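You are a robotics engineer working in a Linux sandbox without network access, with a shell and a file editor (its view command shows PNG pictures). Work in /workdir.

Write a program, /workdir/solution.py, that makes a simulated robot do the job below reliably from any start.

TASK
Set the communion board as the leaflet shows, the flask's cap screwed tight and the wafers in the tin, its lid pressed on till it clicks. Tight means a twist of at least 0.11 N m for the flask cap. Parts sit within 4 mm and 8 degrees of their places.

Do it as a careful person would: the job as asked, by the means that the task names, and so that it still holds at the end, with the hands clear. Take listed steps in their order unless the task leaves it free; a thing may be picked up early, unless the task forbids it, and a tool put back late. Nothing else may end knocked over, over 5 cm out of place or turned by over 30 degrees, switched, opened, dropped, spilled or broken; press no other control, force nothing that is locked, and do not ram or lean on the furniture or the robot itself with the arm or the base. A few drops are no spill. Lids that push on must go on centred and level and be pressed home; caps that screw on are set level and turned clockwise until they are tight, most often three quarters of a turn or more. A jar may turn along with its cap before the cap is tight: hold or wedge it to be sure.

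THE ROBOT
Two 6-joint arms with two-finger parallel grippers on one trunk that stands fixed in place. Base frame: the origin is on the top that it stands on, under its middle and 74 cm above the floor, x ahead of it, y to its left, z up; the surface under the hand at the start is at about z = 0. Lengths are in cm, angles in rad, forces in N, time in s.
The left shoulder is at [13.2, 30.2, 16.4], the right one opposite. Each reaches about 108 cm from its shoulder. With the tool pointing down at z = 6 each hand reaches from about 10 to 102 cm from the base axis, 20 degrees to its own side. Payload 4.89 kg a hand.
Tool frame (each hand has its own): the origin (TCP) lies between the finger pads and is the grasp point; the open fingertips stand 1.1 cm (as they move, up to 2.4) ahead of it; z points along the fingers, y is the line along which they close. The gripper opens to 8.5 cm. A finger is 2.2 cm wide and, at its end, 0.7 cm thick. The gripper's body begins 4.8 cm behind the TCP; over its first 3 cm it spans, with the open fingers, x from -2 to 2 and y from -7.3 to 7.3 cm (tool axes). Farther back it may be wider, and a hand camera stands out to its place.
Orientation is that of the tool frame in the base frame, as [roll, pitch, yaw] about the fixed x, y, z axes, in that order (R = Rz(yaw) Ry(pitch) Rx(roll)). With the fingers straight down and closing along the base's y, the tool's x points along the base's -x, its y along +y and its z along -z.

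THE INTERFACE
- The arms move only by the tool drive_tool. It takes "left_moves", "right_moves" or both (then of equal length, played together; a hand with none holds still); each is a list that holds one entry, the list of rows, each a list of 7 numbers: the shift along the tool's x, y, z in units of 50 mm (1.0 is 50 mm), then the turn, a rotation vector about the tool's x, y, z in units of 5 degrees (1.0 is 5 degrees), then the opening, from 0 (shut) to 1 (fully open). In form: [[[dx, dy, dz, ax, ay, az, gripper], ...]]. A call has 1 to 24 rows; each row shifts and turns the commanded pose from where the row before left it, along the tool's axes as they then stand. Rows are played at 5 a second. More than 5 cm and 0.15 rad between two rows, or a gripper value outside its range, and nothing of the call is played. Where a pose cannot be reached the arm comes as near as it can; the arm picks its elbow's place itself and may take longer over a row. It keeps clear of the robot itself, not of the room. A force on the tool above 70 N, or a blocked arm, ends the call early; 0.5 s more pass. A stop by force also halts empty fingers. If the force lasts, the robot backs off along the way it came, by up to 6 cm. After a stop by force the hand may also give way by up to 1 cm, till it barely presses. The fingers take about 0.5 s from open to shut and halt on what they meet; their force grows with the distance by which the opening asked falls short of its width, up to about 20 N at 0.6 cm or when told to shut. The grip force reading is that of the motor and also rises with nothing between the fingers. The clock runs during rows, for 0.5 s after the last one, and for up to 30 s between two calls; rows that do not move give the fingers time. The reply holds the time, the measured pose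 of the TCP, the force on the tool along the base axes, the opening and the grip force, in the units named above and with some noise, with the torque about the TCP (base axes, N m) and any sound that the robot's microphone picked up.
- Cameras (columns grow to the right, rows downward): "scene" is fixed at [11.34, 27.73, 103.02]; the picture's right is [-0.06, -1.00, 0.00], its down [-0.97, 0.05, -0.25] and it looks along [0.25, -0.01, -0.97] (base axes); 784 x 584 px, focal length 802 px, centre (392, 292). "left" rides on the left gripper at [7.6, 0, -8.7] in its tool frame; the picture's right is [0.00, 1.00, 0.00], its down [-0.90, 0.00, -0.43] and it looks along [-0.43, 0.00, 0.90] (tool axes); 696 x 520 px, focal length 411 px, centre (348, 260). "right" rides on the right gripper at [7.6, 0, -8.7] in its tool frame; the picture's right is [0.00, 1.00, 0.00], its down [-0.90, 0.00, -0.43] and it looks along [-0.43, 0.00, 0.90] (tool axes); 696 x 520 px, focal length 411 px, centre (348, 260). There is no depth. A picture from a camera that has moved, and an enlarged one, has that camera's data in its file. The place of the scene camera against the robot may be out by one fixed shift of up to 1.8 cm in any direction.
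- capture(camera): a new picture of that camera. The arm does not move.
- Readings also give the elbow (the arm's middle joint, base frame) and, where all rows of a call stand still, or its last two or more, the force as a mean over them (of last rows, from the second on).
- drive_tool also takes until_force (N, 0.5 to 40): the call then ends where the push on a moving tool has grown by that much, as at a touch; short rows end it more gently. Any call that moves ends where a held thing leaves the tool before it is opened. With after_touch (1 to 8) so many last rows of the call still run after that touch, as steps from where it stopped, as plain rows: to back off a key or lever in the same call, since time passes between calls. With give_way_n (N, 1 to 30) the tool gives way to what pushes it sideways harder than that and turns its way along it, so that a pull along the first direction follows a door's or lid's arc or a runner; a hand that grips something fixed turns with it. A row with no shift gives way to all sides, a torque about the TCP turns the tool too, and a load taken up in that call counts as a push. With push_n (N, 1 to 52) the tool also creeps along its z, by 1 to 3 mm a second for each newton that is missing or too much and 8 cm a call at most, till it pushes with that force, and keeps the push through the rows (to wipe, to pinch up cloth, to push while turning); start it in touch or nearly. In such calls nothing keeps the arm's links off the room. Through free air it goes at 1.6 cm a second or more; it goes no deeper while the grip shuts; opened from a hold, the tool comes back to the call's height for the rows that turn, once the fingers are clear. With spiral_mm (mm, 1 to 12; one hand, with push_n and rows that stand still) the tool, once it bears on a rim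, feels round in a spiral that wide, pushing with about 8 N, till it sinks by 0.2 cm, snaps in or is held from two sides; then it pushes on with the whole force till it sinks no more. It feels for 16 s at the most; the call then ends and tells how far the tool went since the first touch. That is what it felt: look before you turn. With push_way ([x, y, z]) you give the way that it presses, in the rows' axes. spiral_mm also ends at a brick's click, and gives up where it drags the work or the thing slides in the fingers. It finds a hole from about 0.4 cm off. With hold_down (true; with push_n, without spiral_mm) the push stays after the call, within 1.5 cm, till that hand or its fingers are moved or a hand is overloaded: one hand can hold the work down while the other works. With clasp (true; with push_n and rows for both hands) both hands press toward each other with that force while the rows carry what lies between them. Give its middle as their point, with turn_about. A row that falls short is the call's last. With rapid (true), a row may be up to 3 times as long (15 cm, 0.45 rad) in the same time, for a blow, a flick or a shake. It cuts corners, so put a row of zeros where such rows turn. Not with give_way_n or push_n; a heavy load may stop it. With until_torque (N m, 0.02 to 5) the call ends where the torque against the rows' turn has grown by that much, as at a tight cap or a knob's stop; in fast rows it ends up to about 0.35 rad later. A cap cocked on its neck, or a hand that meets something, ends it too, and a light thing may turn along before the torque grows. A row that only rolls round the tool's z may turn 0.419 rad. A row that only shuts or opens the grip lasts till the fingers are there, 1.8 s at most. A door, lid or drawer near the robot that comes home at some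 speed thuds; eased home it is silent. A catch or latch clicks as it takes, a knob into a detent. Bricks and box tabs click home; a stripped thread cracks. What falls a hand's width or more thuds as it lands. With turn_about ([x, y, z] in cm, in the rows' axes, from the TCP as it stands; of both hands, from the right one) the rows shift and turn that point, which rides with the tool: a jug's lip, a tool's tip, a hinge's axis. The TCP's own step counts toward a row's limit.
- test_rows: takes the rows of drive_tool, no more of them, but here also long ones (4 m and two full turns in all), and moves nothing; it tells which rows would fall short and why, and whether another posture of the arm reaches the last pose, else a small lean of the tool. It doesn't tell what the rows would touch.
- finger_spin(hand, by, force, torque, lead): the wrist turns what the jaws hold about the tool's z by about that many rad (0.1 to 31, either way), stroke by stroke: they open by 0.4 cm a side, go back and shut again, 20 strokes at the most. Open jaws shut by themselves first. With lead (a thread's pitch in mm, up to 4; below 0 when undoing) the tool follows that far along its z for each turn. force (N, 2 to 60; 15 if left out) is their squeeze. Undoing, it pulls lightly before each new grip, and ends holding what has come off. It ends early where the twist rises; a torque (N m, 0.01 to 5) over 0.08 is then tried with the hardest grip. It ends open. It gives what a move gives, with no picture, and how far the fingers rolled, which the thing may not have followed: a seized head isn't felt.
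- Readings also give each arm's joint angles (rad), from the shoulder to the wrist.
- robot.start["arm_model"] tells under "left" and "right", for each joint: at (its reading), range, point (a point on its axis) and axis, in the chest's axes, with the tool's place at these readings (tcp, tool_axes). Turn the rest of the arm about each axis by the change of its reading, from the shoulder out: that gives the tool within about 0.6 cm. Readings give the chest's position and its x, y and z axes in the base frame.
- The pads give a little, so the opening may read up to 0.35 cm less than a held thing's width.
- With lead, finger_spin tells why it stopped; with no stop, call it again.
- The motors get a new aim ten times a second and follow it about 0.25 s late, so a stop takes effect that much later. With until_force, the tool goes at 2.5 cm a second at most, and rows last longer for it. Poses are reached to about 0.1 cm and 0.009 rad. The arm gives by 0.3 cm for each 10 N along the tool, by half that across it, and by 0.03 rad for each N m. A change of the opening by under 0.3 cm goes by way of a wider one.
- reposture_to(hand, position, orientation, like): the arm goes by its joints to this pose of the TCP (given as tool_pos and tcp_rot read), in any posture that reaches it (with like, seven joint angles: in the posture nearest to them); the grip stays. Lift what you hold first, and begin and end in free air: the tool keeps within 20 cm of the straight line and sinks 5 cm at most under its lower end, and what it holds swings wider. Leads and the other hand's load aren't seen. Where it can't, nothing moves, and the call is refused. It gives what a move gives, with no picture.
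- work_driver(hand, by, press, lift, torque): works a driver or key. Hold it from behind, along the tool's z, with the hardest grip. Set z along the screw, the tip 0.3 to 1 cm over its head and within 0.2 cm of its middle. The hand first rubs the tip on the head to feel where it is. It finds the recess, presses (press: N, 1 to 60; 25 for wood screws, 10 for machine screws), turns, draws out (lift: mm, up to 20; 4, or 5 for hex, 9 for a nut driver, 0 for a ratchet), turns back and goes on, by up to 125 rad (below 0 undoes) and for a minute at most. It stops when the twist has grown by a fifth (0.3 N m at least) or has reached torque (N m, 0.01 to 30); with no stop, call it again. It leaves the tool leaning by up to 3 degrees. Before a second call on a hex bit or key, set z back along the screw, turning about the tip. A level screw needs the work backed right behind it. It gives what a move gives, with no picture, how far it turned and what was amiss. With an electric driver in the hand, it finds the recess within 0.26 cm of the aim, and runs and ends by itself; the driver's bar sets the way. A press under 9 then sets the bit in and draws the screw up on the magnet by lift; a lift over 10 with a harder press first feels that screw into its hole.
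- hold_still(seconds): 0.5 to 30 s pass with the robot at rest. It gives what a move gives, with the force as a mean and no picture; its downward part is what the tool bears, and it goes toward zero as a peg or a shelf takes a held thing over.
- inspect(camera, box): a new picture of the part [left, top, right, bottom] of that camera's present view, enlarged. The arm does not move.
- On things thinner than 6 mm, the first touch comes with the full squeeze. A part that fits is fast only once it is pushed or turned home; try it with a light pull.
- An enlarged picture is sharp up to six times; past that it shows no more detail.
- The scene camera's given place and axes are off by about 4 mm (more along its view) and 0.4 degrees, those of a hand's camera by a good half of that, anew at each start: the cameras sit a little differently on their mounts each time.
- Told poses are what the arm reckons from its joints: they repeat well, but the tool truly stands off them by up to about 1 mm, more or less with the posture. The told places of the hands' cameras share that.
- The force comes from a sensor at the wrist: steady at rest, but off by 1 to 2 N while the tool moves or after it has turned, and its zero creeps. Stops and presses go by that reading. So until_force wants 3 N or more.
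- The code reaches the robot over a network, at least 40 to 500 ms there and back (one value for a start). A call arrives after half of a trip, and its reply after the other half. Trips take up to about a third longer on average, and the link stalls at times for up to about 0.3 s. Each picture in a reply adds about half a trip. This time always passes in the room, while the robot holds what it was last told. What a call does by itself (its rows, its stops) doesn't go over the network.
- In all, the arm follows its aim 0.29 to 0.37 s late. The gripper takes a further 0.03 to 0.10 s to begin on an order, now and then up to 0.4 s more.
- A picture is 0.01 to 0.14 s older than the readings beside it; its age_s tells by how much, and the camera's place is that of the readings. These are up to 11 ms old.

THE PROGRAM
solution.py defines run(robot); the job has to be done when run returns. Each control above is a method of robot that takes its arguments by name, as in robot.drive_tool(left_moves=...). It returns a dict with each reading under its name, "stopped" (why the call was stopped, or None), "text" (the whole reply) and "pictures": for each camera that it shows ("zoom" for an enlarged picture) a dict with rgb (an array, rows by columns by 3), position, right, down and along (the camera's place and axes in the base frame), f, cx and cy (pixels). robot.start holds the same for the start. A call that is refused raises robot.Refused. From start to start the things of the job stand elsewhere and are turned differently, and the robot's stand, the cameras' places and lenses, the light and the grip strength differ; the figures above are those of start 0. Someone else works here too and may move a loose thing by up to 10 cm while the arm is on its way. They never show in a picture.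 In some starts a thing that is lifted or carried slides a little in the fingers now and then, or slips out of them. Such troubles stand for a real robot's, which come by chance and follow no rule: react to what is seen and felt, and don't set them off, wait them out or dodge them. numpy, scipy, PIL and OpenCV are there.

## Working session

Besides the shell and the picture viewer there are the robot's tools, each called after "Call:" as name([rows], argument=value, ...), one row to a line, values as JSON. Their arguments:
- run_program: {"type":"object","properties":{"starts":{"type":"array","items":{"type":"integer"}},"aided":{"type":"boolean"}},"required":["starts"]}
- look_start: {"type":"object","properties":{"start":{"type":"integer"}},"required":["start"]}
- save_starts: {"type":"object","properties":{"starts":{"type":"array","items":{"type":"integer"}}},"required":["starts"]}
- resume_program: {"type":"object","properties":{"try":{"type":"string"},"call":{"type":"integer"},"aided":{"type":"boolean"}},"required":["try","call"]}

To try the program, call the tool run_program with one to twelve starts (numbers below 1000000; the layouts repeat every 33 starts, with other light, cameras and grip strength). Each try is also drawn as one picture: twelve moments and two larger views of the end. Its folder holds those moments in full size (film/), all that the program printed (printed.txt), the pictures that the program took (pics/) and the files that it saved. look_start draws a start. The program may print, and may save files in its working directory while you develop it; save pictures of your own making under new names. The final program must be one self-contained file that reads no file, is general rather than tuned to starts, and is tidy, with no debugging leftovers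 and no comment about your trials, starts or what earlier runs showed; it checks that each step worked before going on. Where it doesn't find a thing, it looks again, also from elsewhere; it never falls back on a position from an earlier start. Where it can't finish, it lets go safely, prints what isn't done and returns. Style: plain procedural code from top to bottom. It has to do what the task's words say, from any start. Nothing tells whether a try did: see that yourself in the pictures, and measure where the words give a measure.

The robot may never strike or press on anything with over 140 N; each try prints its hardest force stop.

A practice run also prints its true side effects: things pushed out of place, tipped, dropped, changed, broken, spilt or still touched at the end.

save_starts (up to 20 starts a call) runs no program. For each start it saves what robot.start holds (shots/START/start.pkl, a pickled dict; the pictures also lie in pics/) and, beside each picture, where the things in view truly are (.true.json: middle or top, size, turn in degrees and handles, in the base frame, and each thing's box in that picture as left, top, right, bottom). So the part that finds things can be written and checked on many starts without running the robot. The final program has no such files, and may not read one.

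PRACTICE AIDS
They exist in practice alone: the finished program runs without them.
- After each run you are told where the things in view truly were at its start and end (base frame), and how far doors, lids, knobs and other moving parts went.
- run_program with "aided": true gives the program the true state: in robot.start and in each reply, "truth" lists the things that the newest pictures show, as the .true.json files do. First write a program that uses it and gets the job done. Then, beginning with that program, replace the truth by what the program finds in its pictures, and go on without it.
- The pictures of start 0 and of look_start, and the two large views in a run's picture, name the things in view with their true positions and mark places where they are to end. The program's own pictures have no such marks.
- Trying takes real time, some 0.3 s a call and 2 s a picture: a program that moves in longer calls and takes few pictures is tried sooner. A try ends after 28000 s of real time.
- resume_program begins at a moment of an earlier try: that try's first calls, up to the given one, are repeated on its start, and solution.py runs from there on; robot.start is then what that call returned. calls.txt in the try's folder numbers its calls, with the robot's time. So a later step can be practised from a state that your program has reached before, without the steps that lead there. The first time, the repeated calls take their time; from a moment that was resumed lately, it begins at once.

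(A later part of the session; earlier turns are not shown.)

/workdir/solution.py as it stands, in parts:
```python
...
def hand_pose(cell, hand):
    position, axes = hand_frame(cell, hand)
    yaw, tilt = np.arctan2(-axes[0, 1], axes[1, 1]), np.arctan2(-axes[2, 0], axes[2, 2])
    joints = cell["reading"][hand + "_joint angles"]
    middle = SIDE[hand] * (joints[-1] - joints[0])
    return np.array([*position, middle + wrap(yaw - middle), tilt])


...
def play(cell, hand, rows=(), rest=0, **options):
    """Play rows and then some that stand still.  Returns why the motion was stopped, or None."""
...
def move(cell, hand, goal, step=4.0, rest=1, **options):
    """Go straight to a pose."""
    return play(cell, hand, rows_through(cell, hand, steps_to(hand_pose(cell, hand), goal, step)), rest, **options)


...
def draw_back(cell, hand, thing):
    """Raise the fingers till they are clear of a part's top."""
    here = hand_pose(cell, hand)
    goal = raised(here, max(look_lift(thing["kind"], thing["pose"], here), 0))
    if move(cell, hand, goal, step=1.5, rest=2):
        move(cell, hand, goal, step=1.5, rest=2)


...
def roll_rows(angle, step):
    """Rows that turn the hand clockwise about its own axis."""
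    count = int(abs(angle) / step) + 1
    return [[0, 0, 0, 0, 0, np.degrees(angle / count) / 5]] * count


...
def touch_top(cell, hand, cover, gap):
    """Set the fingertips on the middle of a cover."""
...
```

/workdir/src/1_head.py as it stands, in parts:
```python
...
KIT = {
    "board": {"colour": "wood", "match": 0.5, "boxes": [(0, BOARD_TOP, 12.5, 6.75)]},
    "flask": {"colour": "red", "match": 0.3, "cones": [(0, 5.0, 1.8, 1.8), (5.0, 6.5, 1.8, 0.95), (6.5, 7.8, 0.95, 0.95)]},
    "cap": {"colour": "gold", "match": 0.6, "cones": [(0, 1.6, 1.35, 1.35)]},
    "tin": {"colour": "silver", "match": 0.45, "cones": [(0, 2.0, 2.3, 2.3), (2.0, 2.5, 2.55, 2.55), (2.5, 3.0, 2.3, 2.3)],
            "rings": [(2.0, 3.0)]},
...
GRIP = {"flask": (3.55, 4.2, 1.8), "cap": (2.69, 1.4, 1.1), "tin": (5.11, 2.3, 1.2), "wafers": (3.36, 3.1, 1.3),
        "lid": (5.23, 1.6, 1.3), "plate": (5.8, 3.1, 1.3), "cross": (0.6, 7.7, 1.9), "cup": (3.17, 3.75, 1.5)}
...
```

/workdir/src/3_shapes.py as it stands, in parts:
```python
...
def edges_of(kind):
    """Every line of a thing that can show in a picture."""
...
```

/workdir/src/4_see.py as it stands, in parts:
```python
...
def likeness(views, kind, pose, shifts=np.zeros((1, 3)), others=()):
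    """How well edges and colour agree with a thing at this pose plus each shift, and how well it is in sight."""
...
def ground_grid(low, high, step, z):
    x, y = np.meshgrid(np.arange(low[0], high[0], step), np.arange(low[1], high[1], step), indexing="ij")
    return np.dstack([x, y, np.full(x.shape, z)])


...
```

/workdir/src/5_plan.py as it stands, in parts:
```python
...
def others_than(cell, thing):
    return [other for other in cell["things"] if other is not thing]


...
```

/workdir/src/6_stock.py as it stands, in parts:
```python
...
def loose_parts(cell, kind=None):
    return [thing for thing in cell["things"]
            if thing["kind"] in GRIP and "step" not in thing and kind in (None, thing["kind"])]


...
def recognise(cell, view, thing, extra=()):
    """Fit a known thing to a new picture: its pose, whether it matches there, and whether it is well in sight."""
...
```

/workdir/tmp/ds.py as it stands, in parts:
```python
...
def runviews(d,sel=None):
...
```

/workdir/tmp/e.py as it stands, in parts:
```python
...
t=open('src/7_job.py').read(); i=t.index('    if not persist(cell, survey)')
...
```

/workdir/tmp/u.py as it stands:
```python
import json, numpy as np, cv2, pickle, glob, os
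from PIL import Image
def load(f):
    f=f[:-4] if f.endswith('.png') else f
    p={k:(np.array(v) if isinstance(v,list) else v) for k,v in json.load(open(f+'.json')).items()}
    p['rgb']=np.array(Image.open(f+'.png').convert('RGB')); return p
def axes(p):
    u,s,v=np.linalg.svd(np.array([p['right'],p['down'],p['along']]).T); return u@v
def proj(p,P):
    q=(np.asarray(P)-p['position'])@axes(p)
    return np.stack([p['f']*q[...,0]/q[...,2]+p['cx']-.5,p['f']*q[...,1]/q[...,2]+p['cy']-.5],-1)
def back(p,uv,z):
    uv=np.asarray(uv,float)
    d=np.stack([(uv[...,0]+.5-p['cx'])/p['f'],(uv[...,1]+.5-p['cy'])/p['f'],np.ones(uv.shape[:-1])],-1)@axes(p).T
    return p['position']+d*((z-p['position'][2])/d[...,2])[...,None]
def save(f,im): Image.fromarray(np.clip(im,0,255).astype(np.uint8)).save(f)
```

View /workdir/tmp/a.png

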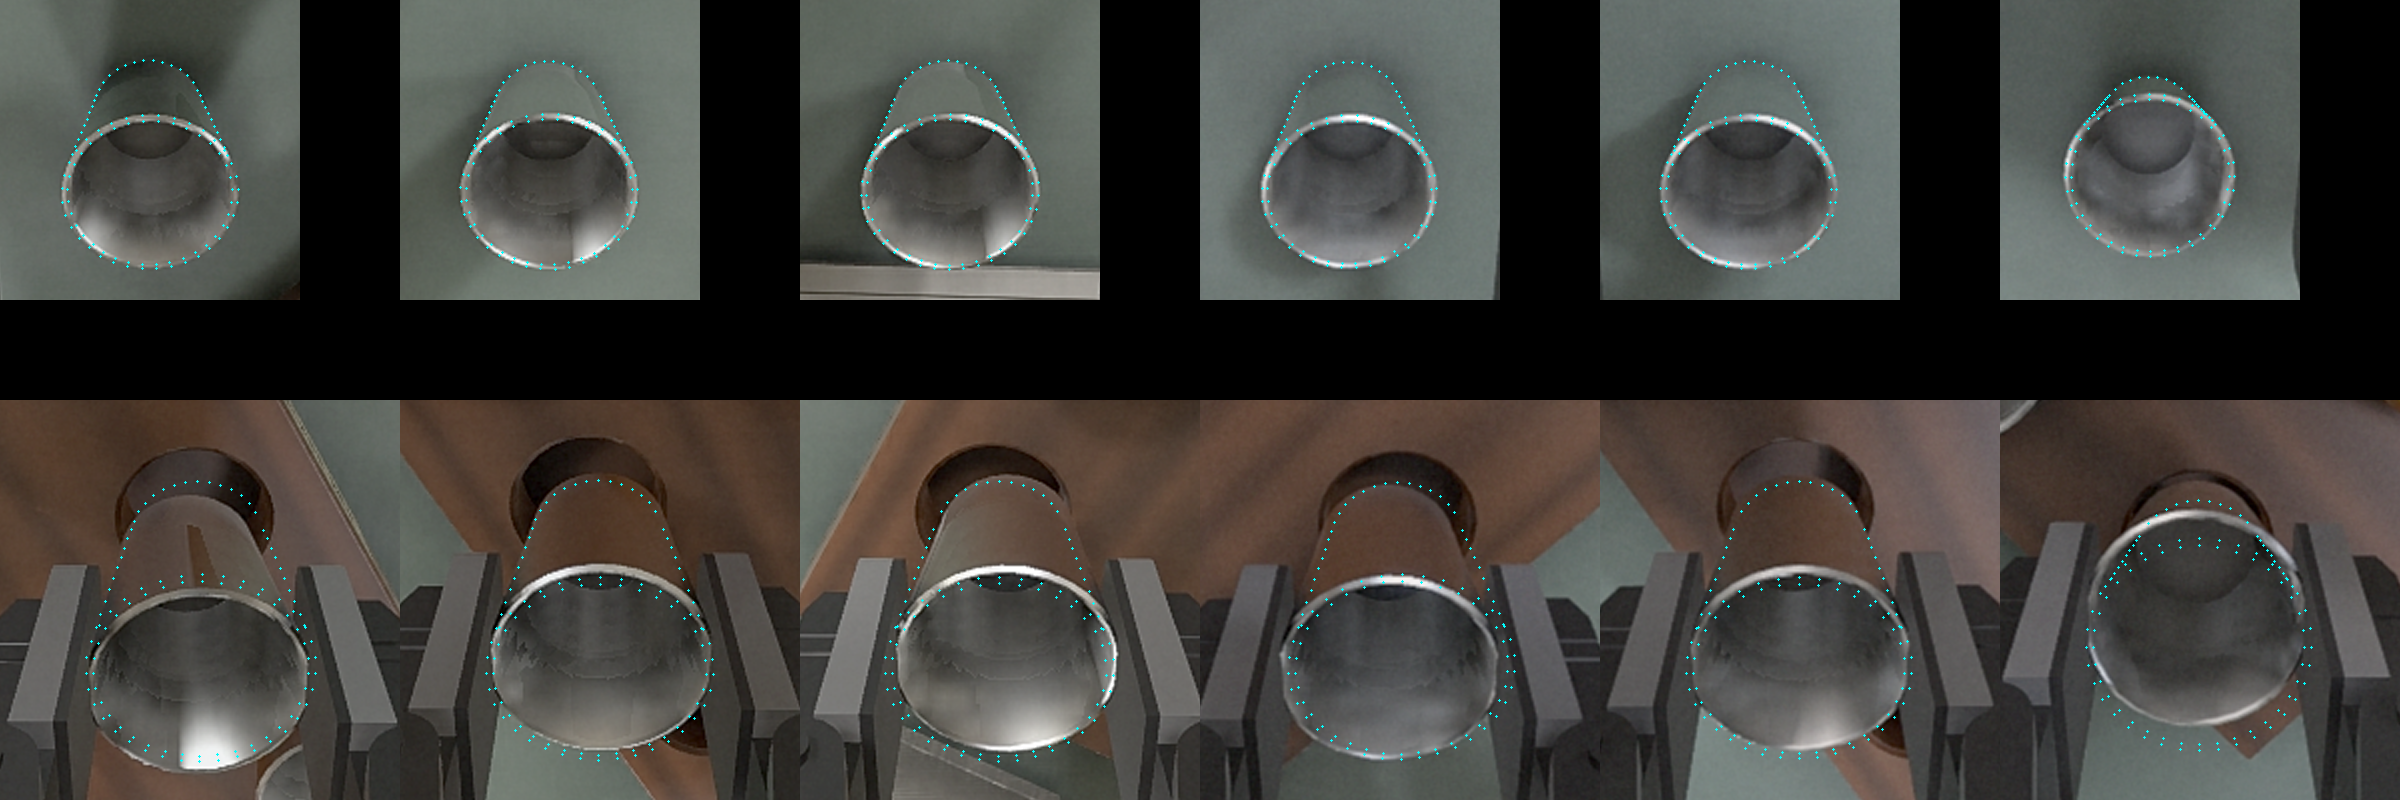

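```bash
cd /workdir && for r in 011 012; do echo == $r; sed -n '/^def run/,$p' runs/${r}_start0/solution.py | cut -c1-220; cut -c1-170 runs/${r}_start0/printed.txt | head -32; done
```

```text
== 011
def run(robot):
    init(robot)
    h='right'
    p=np.array([33.62,23.57,15])
    move(h,p,tag=None)
    move(h,p,down(1),tag=None)
    pick(h,[10,24.3],1.57,5.1,1.7,up=15)
    put(robot,h,B(8.8,3),.5,5.1,1.7,2.4,'bread tin')
    pick(h,[48.6,23.7],0,3.5,2.6,up=15)
    put(robot,h,B(8.8,3),.5,3.5,2.6,4,'wafer pack',depth=4.5)
    pick(h,[30.7,36.4],1.57,5.3,.4,up=15)
    put(robot,h,B(8.8,3),.5,5.3,.4,4.6,'tin lid',rel=False)
    for f in (6,10):
        call('drive_tool',h,right_moves=[[[0,0,0,0,0,0,0]]*6],push_n=f); tr(robot,'tin lid')
    grip(h,.8); move(h,d=[0,0,3],step=2,still=2,tag=None); cap(h,[198,100,498,400]); tr(robot,'tin lid')
    grip(h,.3)
    move(h,d=[0,0,-3],step=.15,until_force=4,tag='touch')
    for f in (15,22,30,40):
        call('drive_tool',h,right_moves=[[[0,0,0,0,0,0,.3]]*6],push_n=f); tr(robot,'tin lid')
    move(h,d=[0,0,5],step=2,still=2,tag=None); cap(h,[198,100,498,400]); tr(robot,'tin lid')
    move(h,d=[0,0,5],tag=None)
    pick(h,[43.1,15],0,3.1,2.3,up=15)
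    put(robot,h,B(8.4,-4.2),0,3.1,2.3,2.4,'communion cup')
grip 288.5 r [ 9.99 24.37  3.71] yaw 1.58 F [0.6, 0.5, -0.1] T [-0.08, 0.08, 0.0] g 5.11 19.4 
lift 291.7 r [ 9.98 24.31 15.  ] yaw 1.57 F [0.8, 0.8, -1.5] T [-0.13, 0.07, -0.02] g 5.11 20.1 
insert 303.5 r [33.6   5.59  5.93] yaw 0.50 F [0.8, -0.2, -0.1] T [0.02, -0.03, -0.01] g 5.11 21.0 {'stopped': "stopped in row 9 (right hand): the force on the tool chang
    [('d tin', [33.5, 5.6, 3.7], -37.0, 1)]
open 305.7 r [33.56  5.5   5.93] yaw 0.50 F [-0.1, -0.3, -0.5] T [0.05, 0.0, -0.01] g 6.31 0.1 
    [('d tin', [33.6, 5.6, 2.3], -43.0, 0)]
grip 320.9 r [48.64 23.7   4.88] yaw -0.00 F [-0.6, 0.5, 0.0] T [-0.08, -0.09, 0.01] g 3.36 19.2 
lift 324.3 r [48.6  23.69 15.07] yaw -0.00 F [-0.8, 0.1, -0.7] T [-0.01, -0.13, -0.01] g 3.36 19.0 
insert 338.9 r [33.6   5.57  6.12] yaw 0.50 F [0.1, -0.1, 0.4] T [0.02, 0.01, 0.03] g 3.36 19.3 {'stopped': "stopped in row 24 (right hand): the force on the tool changed
    [(' pack', [33.6, 5.6, 2.9], -162.0, 0)]
open 340.9 r [33.6   5.56  6.12] yaw 0.50 F [-0.2, -0.3, -0.2] T [0.04, -0.04, 0.03] g 4.8 0.0 
    [(' pack', [33.6, 5.6, 2.9], -162.0, 0)]
grip 356.6 r [30.65 36.43  2.41] yaw 1.57 F [-0.5, -0.7, 0.2] T [0.14, -0.05, -0.02] g 5.23 19.5 
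lift 360.1 r [30.72 36.32 15.01] yaw 1.57 F [0.1, -0.1, -0.5] T [0.05, 0.03, -0.03] g 5.23 19.8 
insert 373.5 r [33.6   5.6   5.73] yaw 0.50 F [0.6, 0.6, 0.7] T [-0.06, 0.09, 0.0] g 5.23 19.9 {'stopped': "stopped in row 16 (right hand): the force on the tool changed 
    [('n lid', [33.6, 5.6, 4.2], -46.0, 0)]
drive_tool 376.1 r [33.62  5.63  5.72] yaw 0.50 F [-0.5, -0.3, 4.8] T [-0.07, 0.02, 0.0] g 5.23 19.6 
    [('n lid', [33.6, 5.7, 4.2], -46.0, 0)]
drive_tool 378.6 r [33.63  5.65  5.59] yaw 0.50 F [0.6, -1.8, 9.6] T [0.0, -0.01, 0.02] g 5.23 19.9 
    [('n lid', [33.6, 5.7, 4.2], -47.0, 0)]
grip 381.1 r [33.63  5.64  5.6 ] yaw 0.50 F [0.2, 0.1, -0.3] T [-0.03, 0.02, -0.01] g 6.84 0.1 {'heard': 'snap'}
    [('n lid', [33.6, 5.7, 4.2], -47.0, 0)]
grip 385.7 r [33.65  5.66  8.17] yaw 0.50 F [0.6, -0.1, -0.4] T [0.03, 0.09, -0.02] g 2.59 0.0 
touch 388.1 r [33.65  5.66  7.47] yaw 0.50 F [0.1, 0.1, 0.9] T [-0.03, 0.03, 0.0] g 2.59 0.0 {'stopped': "stopped in row 8 (right hand): the force on the tool changed by 
drive_tool 390.9 r [33.72  5.7   7.45] yaw 0.50 F [-1.1, -0.1, 13.1] T [-0.07, -0.03, 0.01] g 2.52 0.2 
    [('n lid', [33.7, 5.7, 4.2], -48.0, 0)]
drive_tool 393.4 r [33.72  5.74  7.4 ] yaw 0.50 F [-2.3, -2.1, 23.1] T [-0.18, 0.07, -0.01] g 2.69 2.8 
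    [('n lid', [33.7, 5.7, 4.2], -47.0, 0)]
drive_tool 396.0 r [33.73  5.75  7.38] yaw 0.50 F [-3.5, -1.3, 30.3] T [-0.18, -0.03, 0.02] g 2.69 4.0 
    [('n lid', [33.7, 5.7, 4.2], -47.0, 0)]
drive_tool 399.2 r [33.74  5.78  7.36] yaw 0.50 F [-6.1, -4.6, 41.0] T [-0.39, -0.01, -0.03] g 2.71 5.9 
    [('n lid', [33.7, 5.7, 4.2], -47.0, 0)]
== 012
def run(robot):
    init(robot)
    h='right'; S['rightg']=0
    pull(robot,h)
    call('drive_tool',h,right_moves=[[[0,0,0,0,0,0,0]]*4],push_n=4)
    p=pose(S['r'],h)[0]
    grip(h,.8); move(h,d=[0,0,3],step=2,still=2,tag=None)
    grip(h,.3)
    move(h,d=[0,0,-3],step=.15,until_force=3,tag='touch')
    for f in (6,9,12,16,22):
        call('drive_tool',h,right_moves=[[[0,0,0,0,0,0,.3]]*6],push_n=f)
    move(h,d=[0,0,1],tag='up'); grip(h,.8); fine(h,p); grip(h,0); pull(robot,h); grip(h,.8); move(h,d=[0,0,9],tag='up')
    side(robot,h,[42.5,45.8,5.3],1.41,half=130)
    side(robot,h,[39.6,53.4,1.7],1.1,half=75)
    side(robot,h,[43.1,25.2,1.9],1.4,half=55)
    side(robot,h,[33.6,23.6,5],1.3,half=95)
    side(robot,h,[42.5,45.8,5.3],.6,half=130)
    move(h,[*pose(S['r'],h)[0][:2],20],tag=None); move(h,[25,20,20],down(1.3),tag=None)
    rng=np.random.default_rng(0); res=[]
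    def probe(h,n,lo,hi,yaw0):
        for i in range(n):
            p=rng.uniform(lo,hi); yaw=yaw0+rng.uniform(-2.4,2.4); tilt=rng.choice([0,0,-.5,-.25,.25,.5,.75]); g=.6
            rows=rows_to(h,p+[0,0,10],down(yaw,tilt),g,100,10); rows.append([*map(float,down(yaw,tilt).T@[0,0,-2]),0,0,0,g])
            res.append((h,p,yaw,tilt,S['r']['left_joint angles'],S['r']['right_joint angles'],robot.test_rows(**{h+'_moves':[rows]})['text']))
    grip(h,.6); probe('right',150,[5,25,2.5],[26,45,6],1.3); probe('right',50,[2,0,2.5],[14,25,6],1.3)
    move(h,[35,-20,45],down(.5),tag=None)
    h='left'; move(h,[10,80,45],down(1.5),tag=None); move(h,[36,45,22],down(.5),g=.6,tag=None)
    probe('left',200,[12,22,2.5],[30,56,6],.5)
    pickle.dump(res,open('reach.pkl','wb'))
pull 376.7 r [33.58  5.58  6.51] yaw 0.50 F [-0.1, 0.3, -1.0] T [-0.06, -0.01, -0.01] g 5.23 20.0 
    [('d tin', [33.6, 5.6, 2.3], -42.0, 0), ('n lid', [33.6, 5.6, 5.0], -46.0, 0)]
down 379.9 r [33.59  5.61  5.7 ] yaw 0.50 F [0.4, 0.1, 1.2] T [0.0, 0.02, -0.01] g 5.23 20.5 {'stopped': "stopped in row 10 (right hand): the force on the tool changed by
drive_tool 381.6 r [33.6   5.62  5.69] yaw 0.50 F [-0.5, -0.5, 5.5] T [-0.02, 0.01, 0.0] g 5.23 19.9 
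grip 383.8 r [33.6   5.63  5.7 ] yaw 0.50 F [0.2, -0.1, 0.5] T [0.02, 0.02, 0.0] g 6.77 0.0 {'heard': 'snap'}
grip 387.4 r [33.6  5.6  8.5] yaw 0.50 F [0.3, 0.0, 0.7] T [0.02, 0.05, -0.02] g 2.52 0.1 
touch 390.0 r [33.6   5.6   7.49] yaw 0.50 F [-0.4, 0.1, 0.8] T [0.0, -0.08, 0.03] g 2.52 0.1 {'stopped': "stopped in row 10 (right hand): the force on the tool changed b
drive_tool 392.1 r [33.62  5.63  7.46] yaw 0.50 F [-1.3, -1.3, 7.7] T [-0.04, 0.02, 0.01] g 2.52 0.7 
drive_tool 394.3 r [33.64  5.65  7.46] yaw 0.50 F [-1.7, -1.6, 9.7] T [-0.03, 0.03, 0.01] g 2.52 0.2 
drive_tool 396.4 r [33.68  5.61  7.45] yaw 0.50 F [-2.2, -0.2, 11.7] T [-0.05, -0.04, 0.02] g 2.52 0.2 
drive_tool 398.6 r [33.67  5.62  7.43] yaw 0.50 F [-1.3, -0.8, 16.1] T [-0.02, -0.06, 0.03] g 2.57 1.1 
drive_tool 400.7 r [33.67  5.65  7.41] yaw 0.50 F [-2.8, -1.6, 21.4] T [-0.14, -0.07, 0.03] g 2.64 2.1 
up 401.8 r [33.66  5.61  7.49] yaw 0.50 F [-0.6, 0.2, -0.1] T [-0.01, -0.1, 0.01] g 2.52 0.0 
grip 403.7 r [33.67  5.61  7.5 ] yaw 0.50 F [-0.7, 0.5, -0.1] T [-0.06, -0.09, 0.0] g 6.79 0.1 
grip 408.3 r [33.66  5.6   5.71] yaw 0.50 F [-0.7, 0.2, 0.3] T [-0.02, -0.11, 0.0] g 5.23 19.4 
pull 411.4 r [33.56  5.64  6.47] yaw 0.50 F [-0.1, -0.7, -0.2] T [-0.01, -0.03, 0.0] g 5.23 19.5 
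    [('d tin', [33.6, 5.6, 3.1], -43.0, 0), ('n lid', [33.6, 5.7, 5.0], -46.0, 0)]
down 414.8 r [33.55  5.62  5.7 ] yaw 0.50 F [0.4, -0.2, 0.4] T [0.08, 0.02, 0.01] g 5.23 20.1 {'stopped': "stopped in row 10 (right hand): the force on the tool changed b
grip 416.5 r [33.55  5.62  5.7 ] yaw 0.50 F [0.2, -0.4, 0.0] T [0.05, 0.03, 0.0] g 6.89 0.1 
up 417.8 r [33.5   5.67 14.77] yaw 0.50 F [-0.4, -0.1, -0.5] T [0.01, -0.07, 0.01] g 6.89 0.1 
grip 457.4 r [25.03 20.06 20.11] yaw 1.30 F [-0.2, -0.2, -0.5] T [0.06, -0.01, -0.02] g 5.11 0.1 
```

```bash
cd /workdir && for r in 009 010; do echo == $r; sed -n '/^def run/,$p' runs/${r}_start0/solution.py | cut -c1-220 | head -22; sed 's/drive_tool //' runs/${r}_start0/printed.txt | cut -c1-125 | head -34; done
```

```text
== 009
def run(robot):
    init(robot)
    h='right'
    p=np.array([33.62,23.57,10.1])
    move(h,p,down(2),tag=None); fine(h,p,down(3.8)); grip(h,0)
    for i in range(26):
        r=robot.drive_tool(right_moves=[[[0,0,0,0,0,.4,0]]*6],push_n=10 if i<18 else 13); S['r']=r; tr(robot,r)
    grip(h,.5)
grip 284.9 r [33.67 23.57 10.13] yaw -2.48 F [0.5, -0.1, 0.0] T [-0.03, 0.06, -0.03] g 2.69 20.1 
287.2 z 10.09 q6 -2.615 F [-0.8, -0.2, 9.3] Tz 0.06 flask -67.0 0 rel 151.0 8.2 None []
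289.8 z 10.07 q6 -2.403 F [-1.0, -2.6, 10.2] Tz 0.04 flask -77.0 0 rel 150.0 8.2 None []
292.5 z 10.04 q6 -2.196 F [-0.3, 0.2, 9.6] Tz 0.05 flask -88.0 0 rel 149.0 8.2 None []
295.0 z 9.97 q6 -1.984 F [-1.1, -1.8, 10.3] Tz 0.06 flask -98.0 0 rel 150.0 8.2 None []
297.6 z 9.84 q6 -1.773 F [-0.5, -2.4, 7.8] Tz 0.04 flask -102.0 0 rel 150.0 8.2 None []
300.1 z 9.78 q6 -1.569 F [-1.1, -3.5, 10.7] Tz 0.08 flask -108.0 0 rel 148.0 8.2 None []
302.6 z 9.78 q6 -1.356 F [-1.3, -2.5, 11.1] Tz 0.09 flask -118.0 0 rel 146.0 8.2 None []
305.1 z 9.79 q6 -1.147 F [-0.8, -4.5, 8.6] Tz 0.09 flask -130.0 1 rel 146.0 8.2 None []
307.6 z 9.78 q6 -0.942 F [-1.0, -2.9, 10.1] Tz 0.14 flask -141.0 1 rel 145.0 8.2 None []
310.1 z 9.79 q6 -0.733 F [-1.1, -3.0, 10.3] Tz 0.08 flask -153.0 1 rel 145.0 8.2 None []
312.7 z 9.78 q6 -0.52 F [-1.5, -2.7, 10.1] Tz 0.08 flask -165.0 1 rel 145.0 8.2 None []
315.2 z 9.78 q6 -0.312 F [-2.8, -2.5, 10.7] Tz 0.16 flask -177.0 1 rel 145.0 8.2 None []
317.7 z 9.78 q6 -0.099 F [-1.5, -2.2, 10.3] Tz 0.07 flask 172.0 1 rel 144.0 8.2 None []
320.3 z 9.78 q6 0.108 F [-2.9, -2.9, 11.0] Tz 0.15 flask 160.0 1 rel 145.0 8.2 None []
322.8 z 9.8 q6 0.321 F [-1.7, -1.9, 9.6] Tz 0.13 flask 148.0 2 rel 144.0 8.2 None []
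325.3 z 9.8 q6 0.524 F [-2.1, -0.7, 9.7] Tz 0.1 flask 137.0 1 rel 144.0 8.2 None []
327.9 z 9.8 q6 0.738 F [-0.8, -0.4, 9.7] Tz 0.11 flask 126.0 2 rel 143.0 8.2 None []
330.4 z 9.79 q6 0.946 F [-1.6, -1.2, 9.5] Tz 0.11 flask 114.0 1 rel 143.0 8.2 None []
332.9 z 9.77 q6 1.155 F [-2.3, -0.5, 13.1] Tz 0.17 flask 107.0 1 rel 138.0 8.2 None []
335.4 z 9.76 q6 1.368 F [-2.7, -0.1, 10.6] Tz 0.14 flask 97.0 1 rel 136.0 8.2 None []
337.9 z 9.71 q6 1.571 F [-4.2, -0.3, 14.0] Tz 0.19 flask 87.0 1 rel 135.0 8.2 None []
340.5 z 9.69 q6 1.784 F [-2.0, 0.9, 12.5] Tz 0.14 flask 75.0 0 rel 135.0 8.2 None []
343.0 z 9.69 q6 1.993 F [-1.7, 1.4, 12.8] Tz 0.14 flask 63.0 0 rel 135.0 8.2 None []
345.5 z 9.69 q6 2.203 F [-1.0, 0.2, 13.0] Tz 0.12 flask 51.0 0 rel 135.0 8.2 None []
348.0 z 9.71 q6 2.414 F [-1.6, 0.8, 13.2] Tz 0.15 flask 39.0 0 rel 135.0 8.2 None []
350.6 z 9.71 q6 2.625 F [-1.0, 2.0, 12.6] Tz 0.12 flask 27.0 0 rel 135.0 8.2 None []
grip 353.1 r [33.69 23.7   9.72] yaw -1.64 F [-0.2, 1.0, -1.7] T [-0.24, -0.13, 0.05] g 4.25 0.1 
== 010
def run(robot):
    init(robot)
    h='right'
    p=np.array([33.62,23.57,12.2])
    move(h,p,tag=None)
    move(h,p,down(2),tag=None); fine(h,p,down(2.5),g=1.1/8.5)
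    move(h,d=[0,0,-2],step=.1,until_force=3,tag='touch'); hold(h,1)
    g=1.1/8.5
    for f in (20,32,45):
        r=robot.drive_tool(right_moves=[[[0,0,0,0,0,0,g]]*6],push_n=f); S['r']=r; tr(robot,r)
        for i in range(7):
            r=robot.drive_tool(right_moves=[[[0,0,0,0,0,.3,g]]*6],push_n=f); S['r']=r; tr(robot,r)
    print(r['text'][-400:])
    for i in range(3): hold(h)
    r=move(h,d=[0,0,2],step=.3,still=2); tr(robot,r)
    for i in range(3): hold(h)
touch 285.7 r [33.61 23.67 11.43] yaw 2.50 F [0.7, 0.3, 0.2] T [-0.08, 0.13, -0.01] g 1.13 0.6 {'stopped': "stopped in row 12
  hold 287.5 r [33.61 23.67 11.43] yaw 2.50 F [0.6, 0.3, -0.2] T [-0.08, 0.12, -0.01] g 1.13 0.1 
289.6 z 11.36 q6 -1.522 F [-2.1, -1.9, 20.5] Tz 0.0 flask -63.0 1 rel 158.0 8.2 None []
292.2 z 11.36 q6 -1.37 F [-2.0, -0.6, 19.4] Tz 0.06 flask -65.0 1 rel 152.0 8.2 None []
294.7 z 11.36 q6 -1.21 F [-1.0, -2.7, 19.9] Tz 0.08 flask -67.0 0 rel 146.0 8.2 None []
297.2 z 11.35 q6 -1.054 F [-1.3, -2.0, 20.0] Tz 0.07 flask -70.0 0 rel 144.0 8.2 None []
299.8 z 11.35 q6 -0.899 F [-0.6, -2.3, 21.1] Tz 0.09 flask -73.0 0 rel 143.0 8.2 None []
302.2 z 11.34 q6 -0.738 F [0.1, -1.9, 19.8] Tz 0.09 flask -76.0 0 rel 142.0 8.2 None []
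304.8 z 11.33 q6 -0.588 F [1.8, -2.5, 20.7] Tz 0.09 flask -78.0 0 rel 142.0 8.2 None []
307.3 z 11.35 q6 -0.429 F [2.3, -2.5, 19.3] Tz 0.08 flask -81.0 0 rel 142.0 8.2 None []
309.8 z 11.33 q6 -0.426 F [1.4, -4.2, 31.5] Tz 0.05 flask -81.0 0 rel 142.0 8.2 None []
312.3 z 11.33 q6 -0.274 F [0.4, -4.9, 31.5] Tz 0.12 flask -83.0 0 rel 136.0 8.2 None []
315.1 z 11.33 q6 -0.113 F [1.1, -4.1, 30.6] Tz 0.17 flask -86.0 0 rel 135.0 8.2 None []
317.7 z 11.32 q6 0.045 F [1.9, -4.0, 31.1] Tz 0.14 flask -89.0 0 rel 135.0 8.2 None []
320.5 z 11.32 q6 0.202 F [2.7, -3.3, 30.9] Tz 0.17 flask -92.0 0 rel 135.0 8.2 None []
323.0 z 11.32 q6 0.358 F [3.6, -4.1, 30.7] Tz 0.19 flask -95.0 0 rel 135.0 8.2 None []
325.5 z 11.31 q6 0.518 F [4.9, -4.6, 33.0] Tz 0.15 flask -98.0 1 rel 135.0 8.2 None []
328.1 z 11.32 q6 0.668 F [4.2, -4.7, 32.9] Tz 0.16 flask -101.0 1 rel 135.0 8.2 None []
330.6 z 11.29 q6 0.672 F [4.4, -5.6, 45.0] Tz 0.09 flask -101.0 1 rel 135.0 8.2 None []
333.1 z 11.32 q6 0.824 F [4.6, -6.7, 44.5] Tz 0.25 flask -104.0 1 rel 135.0 8.2 None []
335.6 z 11.32 q6 0.986 F [5.6, -8.8, 44.1] Tz 0.31 flask -107.0 1 rel 135.0 8.2 None []
338.1 z 11.31 q6 1.14 F [6.9, -7.7, 44.7] Tz 0.28 flask -110.0 1 rel 135.0 8.2 None []
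340.6 z 11.31 q6 1.297 F [8.2, -8.2, 44.3] Tz 0.27 flask -113.0 1 rel 135.0 8.2 None []
343.1 z 11.32 q6 1.454 F [6.2, -10.1, 45.2] Tz 0.28 flask -115.0 2 rel 135.0 8.2 None []
346.3 z 11.22 q6 1.613 F [7.2, -8.0, 44.2] Tz 0.14 flask -116.0 2 rel 135.0 8.2 None []
348.8 z 11.15 q6 1.772 F [5.8, -7.1, 43.8] Tz 0.2 flask -118.0 2 rel 135.0 8.2 None []
.351]
right_ft_force: [5.8, -7.1, 43.8]
right_torque: [-0.45, -0.21, 0.2]
right_finger_gap: 1.87
right_grasp_force: 9.4
right_joint angles: [0.981, 0.604, 0.0, 1.395, 2.014, 1.581, 1.772]
right_elbow: [18.8, -21.58, 51.41]
right joints allow a turn about the tool's z of: [1.222, -4.712]
```

```bash
cd /workdir && sed -n '118,128p' runs/016_start2/calls.txt | cut -c1-150; cat dev/xlib.py | cut -c1-200; python3 - <<'EOF'
import pickle
for s in range(4):
    P=pickle.load(open(f'runs/016_start{s}/data.pkl','rb')); out=[]
    for p in P:
        T={t['name']:t for t in p['truth'] or []}
        if 'flask cap' in T and 'juice flask' in T and T['flask cap']['centre'][2]>7:
            r=(T['flask cap']['yaw']-T['juice flask']['yaw'])%360
            if not out or out[-1][1]!=r: out.append((p['call'],r))
    print(s,out[:8])
EOF
```

```text
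118 223.7 s drive_tool
119 225.2 s drive_tool
120 226.4 s drive_tool
121 227.6 s drive_tool
122 228.8 s drive_tool
123 230.0 s drive_tool
124 232.9 s drive_tool
125 238.3 s drive_tool
126 240.2 s drive_tool
127 241.8 s drive_tool
128 243.4 s drive_tool
import numpy as np, pickle, time
from scipy.spatial.transform import Rotation as Rot
np.set_printoptions(precision=3,suppress=True,linewidth=200)
def pose(r,h):
    return np.array(r[h+'_tool_pos'],float), Rot.from_euler('xyz',r[h+'_tcp_rot']).as_matrix()
def down(yaw,tilt=0):
    return Rot.from_euler('z',yaw).as_matrix()@np.diag([-1.,1,-1])@Rot.from_euler('y',tilt).as_matrix()
S={}
def init(robot):
    S['robot']=robot; S['r']=robot.start
    for h in('left','right'):
        S[h]=pose(robot.start,h); S[h+'g']=min(1,robot.start[h+'_finger_gap']/8.5)
STD=('tool_pos','tcp_rot','ft_force','torque','finger_gap','grasp_force','joint angles','elbow')
def rep(h,r,tag=''):
    p,R=pose(r,h)
    ex={k:v for k,v in r.items() if not k.endswith(STD) and k not in('text','truth','pictures','time_s','chest position','chest axes') and 'joints allow' not in k and 'mean force' not in k and 'stoppe
    print(tag,r['time_s'],h[0],p,'yaw %.2f'%np.arctan2(-R[1,0],-R[0,0]),'F',r[h+'_ft_force'],'T',r[h+'_torque'],'g',r[h+'_finger_gap'],r[h+'_grasp_force'],str(ex).replace("; the commanded pose now lie
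def rows_to(h,p,R,g,step=4.5,ang=.14):
    p0,R0=pose(S['r'],h)
    rv=Rot.from_matrix(R0.T@R).as_rotvec()
    n=int(max(1,np.ceil(np.linalg.norm(p-p0)/step),np.ceil(np.linalg.norm(rv)/ang)))
    rows=[];Rc=R0
    for i in range(n):
        rows.append([float(a) for a in list(Rc.T@(p-p0)/n/5)+list(np.degrees(rv/n)/5)+[g]]); Rc=Rc@Rot.from_rotvec(rv/n).as_matrix()
    return rows
def move(h,p=None,R=None,g=None,step=4.5,ang=.14,still=0,tag='',d=None,**kw):
    p=np.array(S[h][0] if p is None else p,float); R=S[h][1] if R is None else R
    if d is not None: p=p+d
    g=S[h+'g'] if g is None else g
    rows=rows_to(h,p,R,g,step,ang)+[[0,0,0,0,0,0,g]]*still
    for i in range(0,len(rows),24):
        r=S['robot'].drive_tool(**{h+'_moves':[rows[i:i+24]]},**kw); S['r']=r
        if r['stopped']: break
    S[h]=(p,R); S[h+'g']=g
    if tag is not None: rep(h,r,tag)
    if r['stopped'] or 'push_n' in kw: S[h]=pose(r,h)
    return r
def hold(h,t=.5):
    r=S['robot'].hold_still(seconds=t); S['r']=r; rep(h,r,'  hold'); return r

def tip(gap): return 2.42-5.715*(1-np.sqrt(1-(gap/11.43-.087)**2))
def fine(h,p=None,R=None,**kw):
    move(h,p,R,still=2,tag=None,**kw); return move(h,still=1,tag=None)
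def grip(h,g,tag='grip'):
    r=S['robot'].drive_tool(**{h+'_moves':[[[0,0,0,0,0,0,g]]*3]}); S['r']=r; S[h+'g']=g; rep(h,r,tag); return r
def call(name,h,**kw):
    r=getattr(S['robot'],name)(**kw); S['r']=r; S[h]=pose(r,h); rep(h,r,name); return r
def cap(h,box=None):
    S['robot'].capture(camera=h)
    if box: S['robot'].inspect(camera=h,box=box)
def pick(h,xy,yaw,dia,z,up=12):
    fine(h,[*xy,15],down(yaw),g=min(1,(dia+2)/8.5)); cap(h)
    fine(h,[*xy,z+tip(dia)],step=2); cap(h,[198,150,498,450])
    grip(h,0); cap(h,[198,150,498,450])
    move(h,[*xy,up],step=2,still=2,tag='lift'); cap(h,[198,150,498,450])
0 [(71, 323.0), (128, 324.0), (369, 323.0)]
1 [(86, 199.0)]
2 [(66, 243.0), (71, 244.0), (227, 243.0)]
3 [(84, 174.0), (151, 173.0), (413, 174.0)]
```

```bash
cd /workdir
cat > dev/exp.py <<'EOF'

def run(robot):
    st=robot.start
    cell={"robot":robot,"reading":st,"heard":"","gap":{'left':8.5,'right':.9},"base":{'left':np.array([6,42,16.4]),'right':np.array([6,-42,16.4])}}
    h='right'; cap={'kind':'cap','pose':np.array([33.47,26.08,7.4,0,0])}
    draw_back(cell,h,cap); y0=hand_pose(cell,h)[3]
    def T(): return cell['reading'][h+'_torque'][2]
    def tr():
        t={x['name']:x for x in robot.capture(camera=h)['truth']}; return t['juice flask']['yaw'],(t['flask cap']['yaw']-t['juice flask']['yaw'])%360,t['juice flask']['tilt']
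    print(tr())
    for gap,f,step,ut in ((.9,42,.06,0),(1.3,42,.06,0),(1.3,50,.06,0),(1.6,50,.06,0),(.4,50,.06,0),(1.3,50,.03,0),(1.3,50,.03,.17),(1.3,50,.03,.22),(1.3,50,.03,.3)):
        p=hand_pose(cell,h); p[3]=y0; move(cell,h,p)
        touch_top(cell,h,cap,gap); t0=T()
        play(cell,h,rest=6,push_n=f); t1=T()
        s=play(cell,h,roll_rows(step*15.9,step),push_n=f,**({'until_torque':ut} if ut else {})); t2=T(); r=cell['reading']; a=y0-hand_pose(cell,h)[3]
        play(cell,h,[[0,0,-.1,0,0,0]]*5); draw_back(cell,h,cap)
        print(gap,f,step,ut,'T',t0,t1,t2,T(),'turned %.2f'%a,r[h+'_tool_pos'],r[h+'_ft_force'],r[h+'_finger_gap'],(s or '')[:70],tr())
EOF
cat src/[1-9]_*.py dev/exp.py > solution.py
```

```text
(no output)
```

Call:
resume_program(try="016_start2", call=122, aided=true)

```text
start 2: the program ran to its end; ended at 413 s after 104 calls; force stops 0; side effects: none; picture: runs/017_start2/film.png
truly, at the start (base frame, cm): communion board middle [30.2, 17.0, 1.2], turned -92.0 degrees; communion cup middle [47.3, 28.6, 1.9], turned 111.0 degrees; communion cup middle [43.4, 18.0, 1.9], turned -62.0 degrees; communion cup middle [44.6, 9.7, 1.9], turned -42.0 degrees; communion cup middle [42.7, 2.8, 1.9], turned -160.0 degrees; juice flask middle [32.9, 37.0, 3.9], turned 139.0 degrees; bread tin middle [44.2, 36.5, 1.5], turned 142.0 degrees; wafer pack middle [22.9, 52.1, 1.7], turned -34.0 degrees; footed plate middle [43.2, 45.1, 1.7], turned 104.0 degrees; brass cross middle [18.1, 31.5, 5.3], turned -83.0 degrees; flask cap middle [15.5, 19.0, 0.8], turned 144.0 degrees; tin lid middle [20.1, 44.3, 0.9], turned 123.0 degrees; ink cartridge middle [41.5, -7.2, 5.0], turned -90.0 degrees; ink cartridge middle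 [41.5, -12.8, 5.0], turned -90.0 degrees; cartridge block middle [41.5, -10.0, 1.4], turned -90.0 degrees; communion leaflet middle [61.9, 25.5, 13.3], turned -90.0 degrees
truly, at the end (base frame, cm): communion board middle [30.2, 17.1, 1.2], turned -92.0 degrees; communion cup middle [47.3, 28.6, 1.9], turned 111.0 degrees; communion cup middle [43.4, 18.0, 1.9], turned -62.0 degrees; communion cup middle [44.6, 9.7, 1.9], turned -42.0 degrees; communion cup middle [42.7, 2.8, 1.9], turned -160.0 degrees; juice flask middle [33.5, 26.3, 4.7], turned 68.0 degrees; bread tin middle [44.2, 36.5, 1.5], turned 142.0 degrees; wafer pack middle [22.9, 52.1, 1.7], turned -34.0 degrees; footed plate middle [43.2, 45.1, 1.7], turned 104.0 degrees; brass cross middle [18.1, 31.5, 5.3], turned -83.0 degrees; flask cap middle [33.5, 26.3, 8.2], turned -48.0 degrees; tin lid middle [20.1, 44.3, 0.9], turned 123.0 degrees; communion leaflet middle [61.9, 25.5, 13.3], turned -90.0 degrees; filling stand middle [29.0, -9.0, 1.9], turned -90.0 degrees
(128.0, 256.0, 0)
0.9 42 0.06 0 T 0.01 0.0 0.06 -0.06 turned 0.95 [33.71, 26.31, 11.27] [0.8, -1.5, 41.8] 0.53  (119.0, 244.0, 0)
1.3 42 0.06 0 T 0.01 0.04 0.06 -0.06 turned 0.95 [33.72, 26.26, 11.22] [1.6, -3.0, 41.6] 1.47  (110.0, 243.0, 0)
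1.3 50 0.06 0 T 0.02 0.06 0.04 -0.04 turned 0.96 [33.85, 26.2, 11.2] [1.0, -5.4, 48.1] 1.55  (103.0, 243.0, 0)
1.6 50 0.06 0 T 0.0 0.05 0.02 -0.06 turned 0.95 [33.79, 26.26, 11.14] [2.5, -6.1, 49.1] 1.89  (95.0, 244.0, 0)
0.4 50 0.06 0 T 0.0 0.01 0.08 -0.06 turned 0.96 [33.87, 26.35, 11.24] [2.1, -2.7, 50.6] 0.0  (86.0, 243.0, 0)
1.3 50 0.03 0 T 0.01 0.01 0.12 -0.03 turned 0.48 [33.65, 26.16, 11.11] [-2.8, -7.3, 48.9] 1.64  (81.0, 243.0, 0)
1.3 50 0.03 0.17 T 0.01 0.05 -0.01 0.0 turned 0.01 [33.58, 26.2, 11.37] [-0.3, -0.6, 3.3] 1.28 stopped in row 2 (right hand): the torque grew by the amount asked; th (80.0, 244.0, 0)
1.3 50 0.03 0.22 T 0.0 0.01 0.01 -0.01 turned 0.03 [33.61, 26.2, 11.35] [-0.4, -0.6, 4.4] 1.28 stopped in row 3 (right hand): the torque grew by the amount asked; th (80.0, 244.0, 0)
1.3 50 0.03 0.3 T 0.0 0.02 0.14 -0.05 turned 0.47 [33.64, 26.14, 11.25] [-3.7, -7.2, 51.0] 1.45  (68.0, 244.0, 0)
```

```bash
cd /workdir && sed -i 's/for gap,f,step,ut in .*/for gap,f,step,ut in ((1,45,.04,.18),(1,10,.04,.18),(1,10,.04,.1),(1,20,.04,.18),(1,20,.04,.12),(1,30,.04,.18),(1,38,.04,.18),(1,45,.04,.18),(1,45,.04,.22),(1,45,.04,.26),(.5,45,.04,.22),(1.3,45,.04,.26)):/' dev/exp.py; cat src/[1-9]_*.py dev/exp.py > solution.py
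```

```text
(no output)
```

Call:
resume_program(try="016_start2", call=122, aided=true)

```text
start 2: the program ran to its end; ended at 453 s after 134 calls; force stops 0; side effects: none; picture: runs/018_start2/film.png
truly, at the start (base frame, cm): communion board middle [30.2, 17.0, 1.2], turned -92.0 degrees; communion cup middle [47.3, 28.6, 1.9], turned 111.0 degrees; communion cup middle [43.4, 18.0, 1.9], turned -62.0 degrees; communion cup middle [44.6, 9.7, 1.9], turned -42.0 degrees; communion cup middle [42.7, 2.8, 1.9], turned -160.0 degrees; juice flask middle [32.9, 37.0, 3.9], turned 139.0 degrees; bread tin middle [44.2, 36.5, 1.5], turned 142.0 degrees; wafer pack middle [22.9, 52.1, 1.7], turned -34.0 degrees; footed plate middle [43.2, 45.1, 1.7], turned 104.0 degrees; brass cross middle [18.1, 31.5, 5.3], turned -83.0 degrees; flask cap middle [15.5, 19.0, 0.8], turned 144.0 degrees; tin lid middle [20.1, 44.3, 0.9], turned 123.0 degrees; ink cartridge middle [41.5, -7.2, 5.0], turned -90.0 degrees; ink cartridge middle [41.5, -12.8, 5.0], turned -90.0 degrees; cartridge block middle [41.5, -10.0, 1.4], turned -90.0 degrees; communion leaflet middle [61.9, 25.5, 13.3], turned -90.0 degrees
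truly, at the end (base frame, cm): communion board middle [30.2, 17.1, 1.2], turned -92.0 degrees; communion cup middle [47.3, 28.6, 1.9], turned 111.0 degrees; communion cup middle [43.4, 18.0, 1.9], turned -62.0 degrees; communion cup middle [44.6, 9.7, 1.9], turned -42.0 degrees; communion cup middle [42.7, 2.8, 1.9], turned -160.0 degrees; juice flask middle [33.5, 26.2, 4.7], turned 81.0 degrees; bread tin middle [44.2, 36.5, 1.5], turned 142.0 degrees; wafer pack middle [22.9, 52.1, 1.7], turned -34.0 degrees; footed plate middle [43.2, 45.1, 1.7], turned 104.0 degrees; brass cross middle [18.1, 31.5, 5.3], turned -83.0 degrees; flask cap middle [33.5, 26.2, 8.2], turned -35.0 degrees; tin lid middle [20.1, 44.3, 0.9], turned 123.0 degrees; communion leaflet middle [61.9, 25.5, 13.3], turned -90.0 degrees; ink cartridge middle [41.5, -7.2, 5.0], turned -90.0 degrees; filling stand middle [29.0, -9.0, 1.9], turned -90.0 degrees; cartridge block middle [41.5, -10.0, 1.4], turned -90.0 degrees
(128.0, 256.0, 0)
1 45 0.04 0.18 T 0.01 0.03 -0.03 -0.02 turned 0.27 [33.48, 26.22, 11.37] [-0.7, -0.5, 3.5] 1.01 stopped in row 8 (right hand): the torque grew by the amount asked; th (125.0, 244.0, 0)
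1 10 0.04 0.18 T 0.0 0.0 0.01 -0.05 turned 0.64 [33.55, 26.12, 11.35] [-0.7, -0.5, 9.2] 1.01  (120.0, 244.0, 0)
1 10 0.04 0.1 T 0.01 0.01 0.0 -0.03 turned 0.64 [33.55, 26.06, 11.35] [-0.9, 0.2, 10.3] 1.01  (112.0, 244.0, 0)
1 20 0.04 0.18 T 0.02 0.02 0.08 -0.03 turned 0.64 [33.58, 26.08, 11.33] [-0.3, -1.6, 20.3] 1.01  (104.0, 244.0, 0)
1 20 0.04 0.12 T 0.0 0.01 -0.01 -0.01 turned 0.02 [33.56, 26.16, 11.39] [-0.3, -0.4, 2.3] 1.01 stopped in row 3 (right hand): the torque grew by the amount asked; th (104.0, 244.0, 0)
1 30 0.04 0.18 T 0.01 0.04 0.08 -0.05 turned 0.63 [33.66, 26.15, 11.32] [-0.2, -4.9, 29.5] 1.05  (94.0, 243.0, 0)
1 38 0.04 0.18 T -0.01 0.03 -0.03 -0.01 turned 0.02 [33.6, 26.25, 11.36] [-0.1, -0.7, 3.2] 1.01 stopped in row 3 (right hand): the torque grew by the amount asked; th (94.0, 244.0, 0)
1 45 0.04 0.18 T -0.01 0.03 -0.01 -0.02 turned 0.01 [33.55, 26.18, 11.36] [-0.5, 0.2, 3.9] 1.01 stopped in row 3 (right hand): the torque grew by the amount asked; th (93.0, 244.0, 0)
1 45 0.04 0.22 T 0.01 0.01 -0.01 0.0 turned 0.03 [33.55, 26.2, 11.36] [-0.2, -1.3, 4.3] 1.01 stopped in row 3 (right hand): the torque grew by the amount asked; th (93.0, 243.0, 0)
1 45 0.04 0.26 T 0.0 0.0 -0.01 -0.01 turned 0.07 [33.53, 26.15, 11.38] [-0.6, -0.6, 3.3] 1.01 stopped in row 3 (right hand): the torque grew by the amount asked; th (91.0, 244.0, 0)
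0.5 45 0.04 0.22 T 0.0 -0.01 -0.01 -0.02 turned 0.05 [33.56, 26.24, 11.35] [-0.9, -0.7, 4.3] 0.32 stopped in row 3 (right hand): the torque grew by the amount asked; th (90.0, 244.0, 0)
1.3 45 0.04 0.26 T -0.01 0.02 0.15 -0.04 turned 0.63 [33.73, 26.13, 11.27] [-1.5, -8.2, 43.6] 1.47  (81.0, 244.0, 0)
```

```bash
cd /workdir && cat > tmp/shape.py <<'EOF'
exec(open('tmp/ds.py').read())
S={k:[] for k in GRIP}
for d in sys.argv[2:]:
    for v in runviews(d,lambda p:p['by'] in('pick_up','set_part')):
        c=v['cell']; hp=hand_pose(c,v['camera'])
        t=min(loose_parts(c),key=lambda t:np.linalg.norm(t['pose'][:2]-hp[:2])) if v['by']=='pick_up' else c['things'][-1]
        if t['kind'] not in sys.argv[1].split(','): continue
        p,m,_=recognise(c,v,t)
        if m: S[t['kind']].append([{k:v[k] for k in ('position','axes','f','centre','range','grain','rgb',KIT[t['kind']]['colour'])},p,[o for o in others_than(c,t) if o['kind']=='board' or np.linalg.norm(o['pose'][:2]-p[:2])<1]])
F={'cap':([1.35,1.48,1.23],lambda a:dict(cones=[(0,a[1],a[0],a[0]),(a[1],1.6,a[0],a[2])])),
 'lid':([2.63,1.65,2.48],lambda a:dict(cones=[(0,a[1],a[0],a[0]),(a[1],1.8,a[0],a[2])])),
 'wafers':([1.7,3.15,1.55,1.1,2.1],lambda a:dict(cones=[(0,a[1],a[0],a[0]),(a[1],3.3,a[0],a[2])],rings=[(a[0]+.02,a[3]),(a[0]+.02,a[4])])),
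 'tin':([2.3,2.1,2.45,2.55,2.3,2.0],lambda a:dict(cones=[(0,a[1],a[0],a[0]),(a[1],a[2],a[3],a[3]),(a[2],3.0,a[4],a[4])],rings=[(a[5],3.0)])),
 'plate':([2.4,2.9,2.72,2.5,2.75],lambda a:dict(cones=[(0,a[0],1.6,1.6),(a[0],3.3,a[1],a[1])],rings=[(a[2],3.3)])),
 'cup':([1.2,1.6,1.48],lambda a:dict(cones=[(0,3.8,a[0],a[1])],rings=[(a[2],3.8)])),
 'flask':([1.8,5.0,6.5,.92,.6],lambda a:dict(cones=[(0,a[1],a[0],a[0]),(a[1],a[2],a[0],a[3]),(a[2],7.8,a[3],a[3])],rings=[(a[4],7.8)]))}
grid=ground_grid((-.12,-.12),(.121,.121),.03,0).reshape(-1,3)
def score(k): edges_of.cache_clear(); return np.array([likeness([v],k,p,grid,o)[0].max() for v,p,o in S[k]])
for k in sys.argv[1].split(','):
    s0=score(k); a,f=F[k]; a=np.array(a); KIT[k].update(f(a)); best=score(k).mean()
    for st in (.06,.06,.03,.03,.015):
        for i in range(len(a)):
            for sg in (1,-1):
                b=a.copy(); b[i]+=sg*st; KIT[k].update(f(b)); s=score(k).mean()
                if s>best+1e-3: a,best=b,s; break
    KIT[k].update(f(a)); s=score(k); print(k,len(s),'before %.2f min %.2f after %.2f min %.2f'%(s0.mean(),s0.min(),s.mean(),s.min()),a,flush=True)
EOF
(OMP_NUM_THREADS=1 python3 tmp/shape.py cap,lid,wafers,flask runs/016_start? & OMP_NUM_THREADS=1 python3 tmp/shape.py tin,plate,cup runs/016_start?; wait)
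```

```text
cap 9 before 0.82 min 0.76 after 0.85 min 0.80 [1.32 1.57 1.29]
lid 11 before 0.83 min 0.78 after 0.89 min 0.85 [2.57 1.77 2.54]
tin 8 before 0.67 min 0.57 after 0.68 min 0.59 [2.24 2.04 2.42 2.58 2.3  2.  ]
plate 9 before 0.72 min 0.51 after 0.79 min 0.56 [2.46  2.885 2.9   2.5   2.75 ]
wafers 9 before 0.80 min 0.74 after 0.83 min 0.77 [1.73 3.27 1.7  1.1  2.1 ]
flask 8 before 0.57 min 0.45 after 0.62 min 0.52 [1.77 5.09 6.68 0.95 0.6 ]
cup 31 before 0.77 min 0.59 after 0.78 min 0.59 [1.2 1.6 1.6]src/3_shapes.py:67: RuntimeWarning: divide by zero encountered in scalar divide
  low, high, slope = one * out + bottom * UP, two * out + top * UP, (one - two) / (top - bottom) * UP
src/3_shapes.py:67: RuntimeWarning: invalid value encountered in multiply
  low, high, slope = one * out + bottom * UP, two * out + top * UP, (one - two) / (top - bottom) * UP
```

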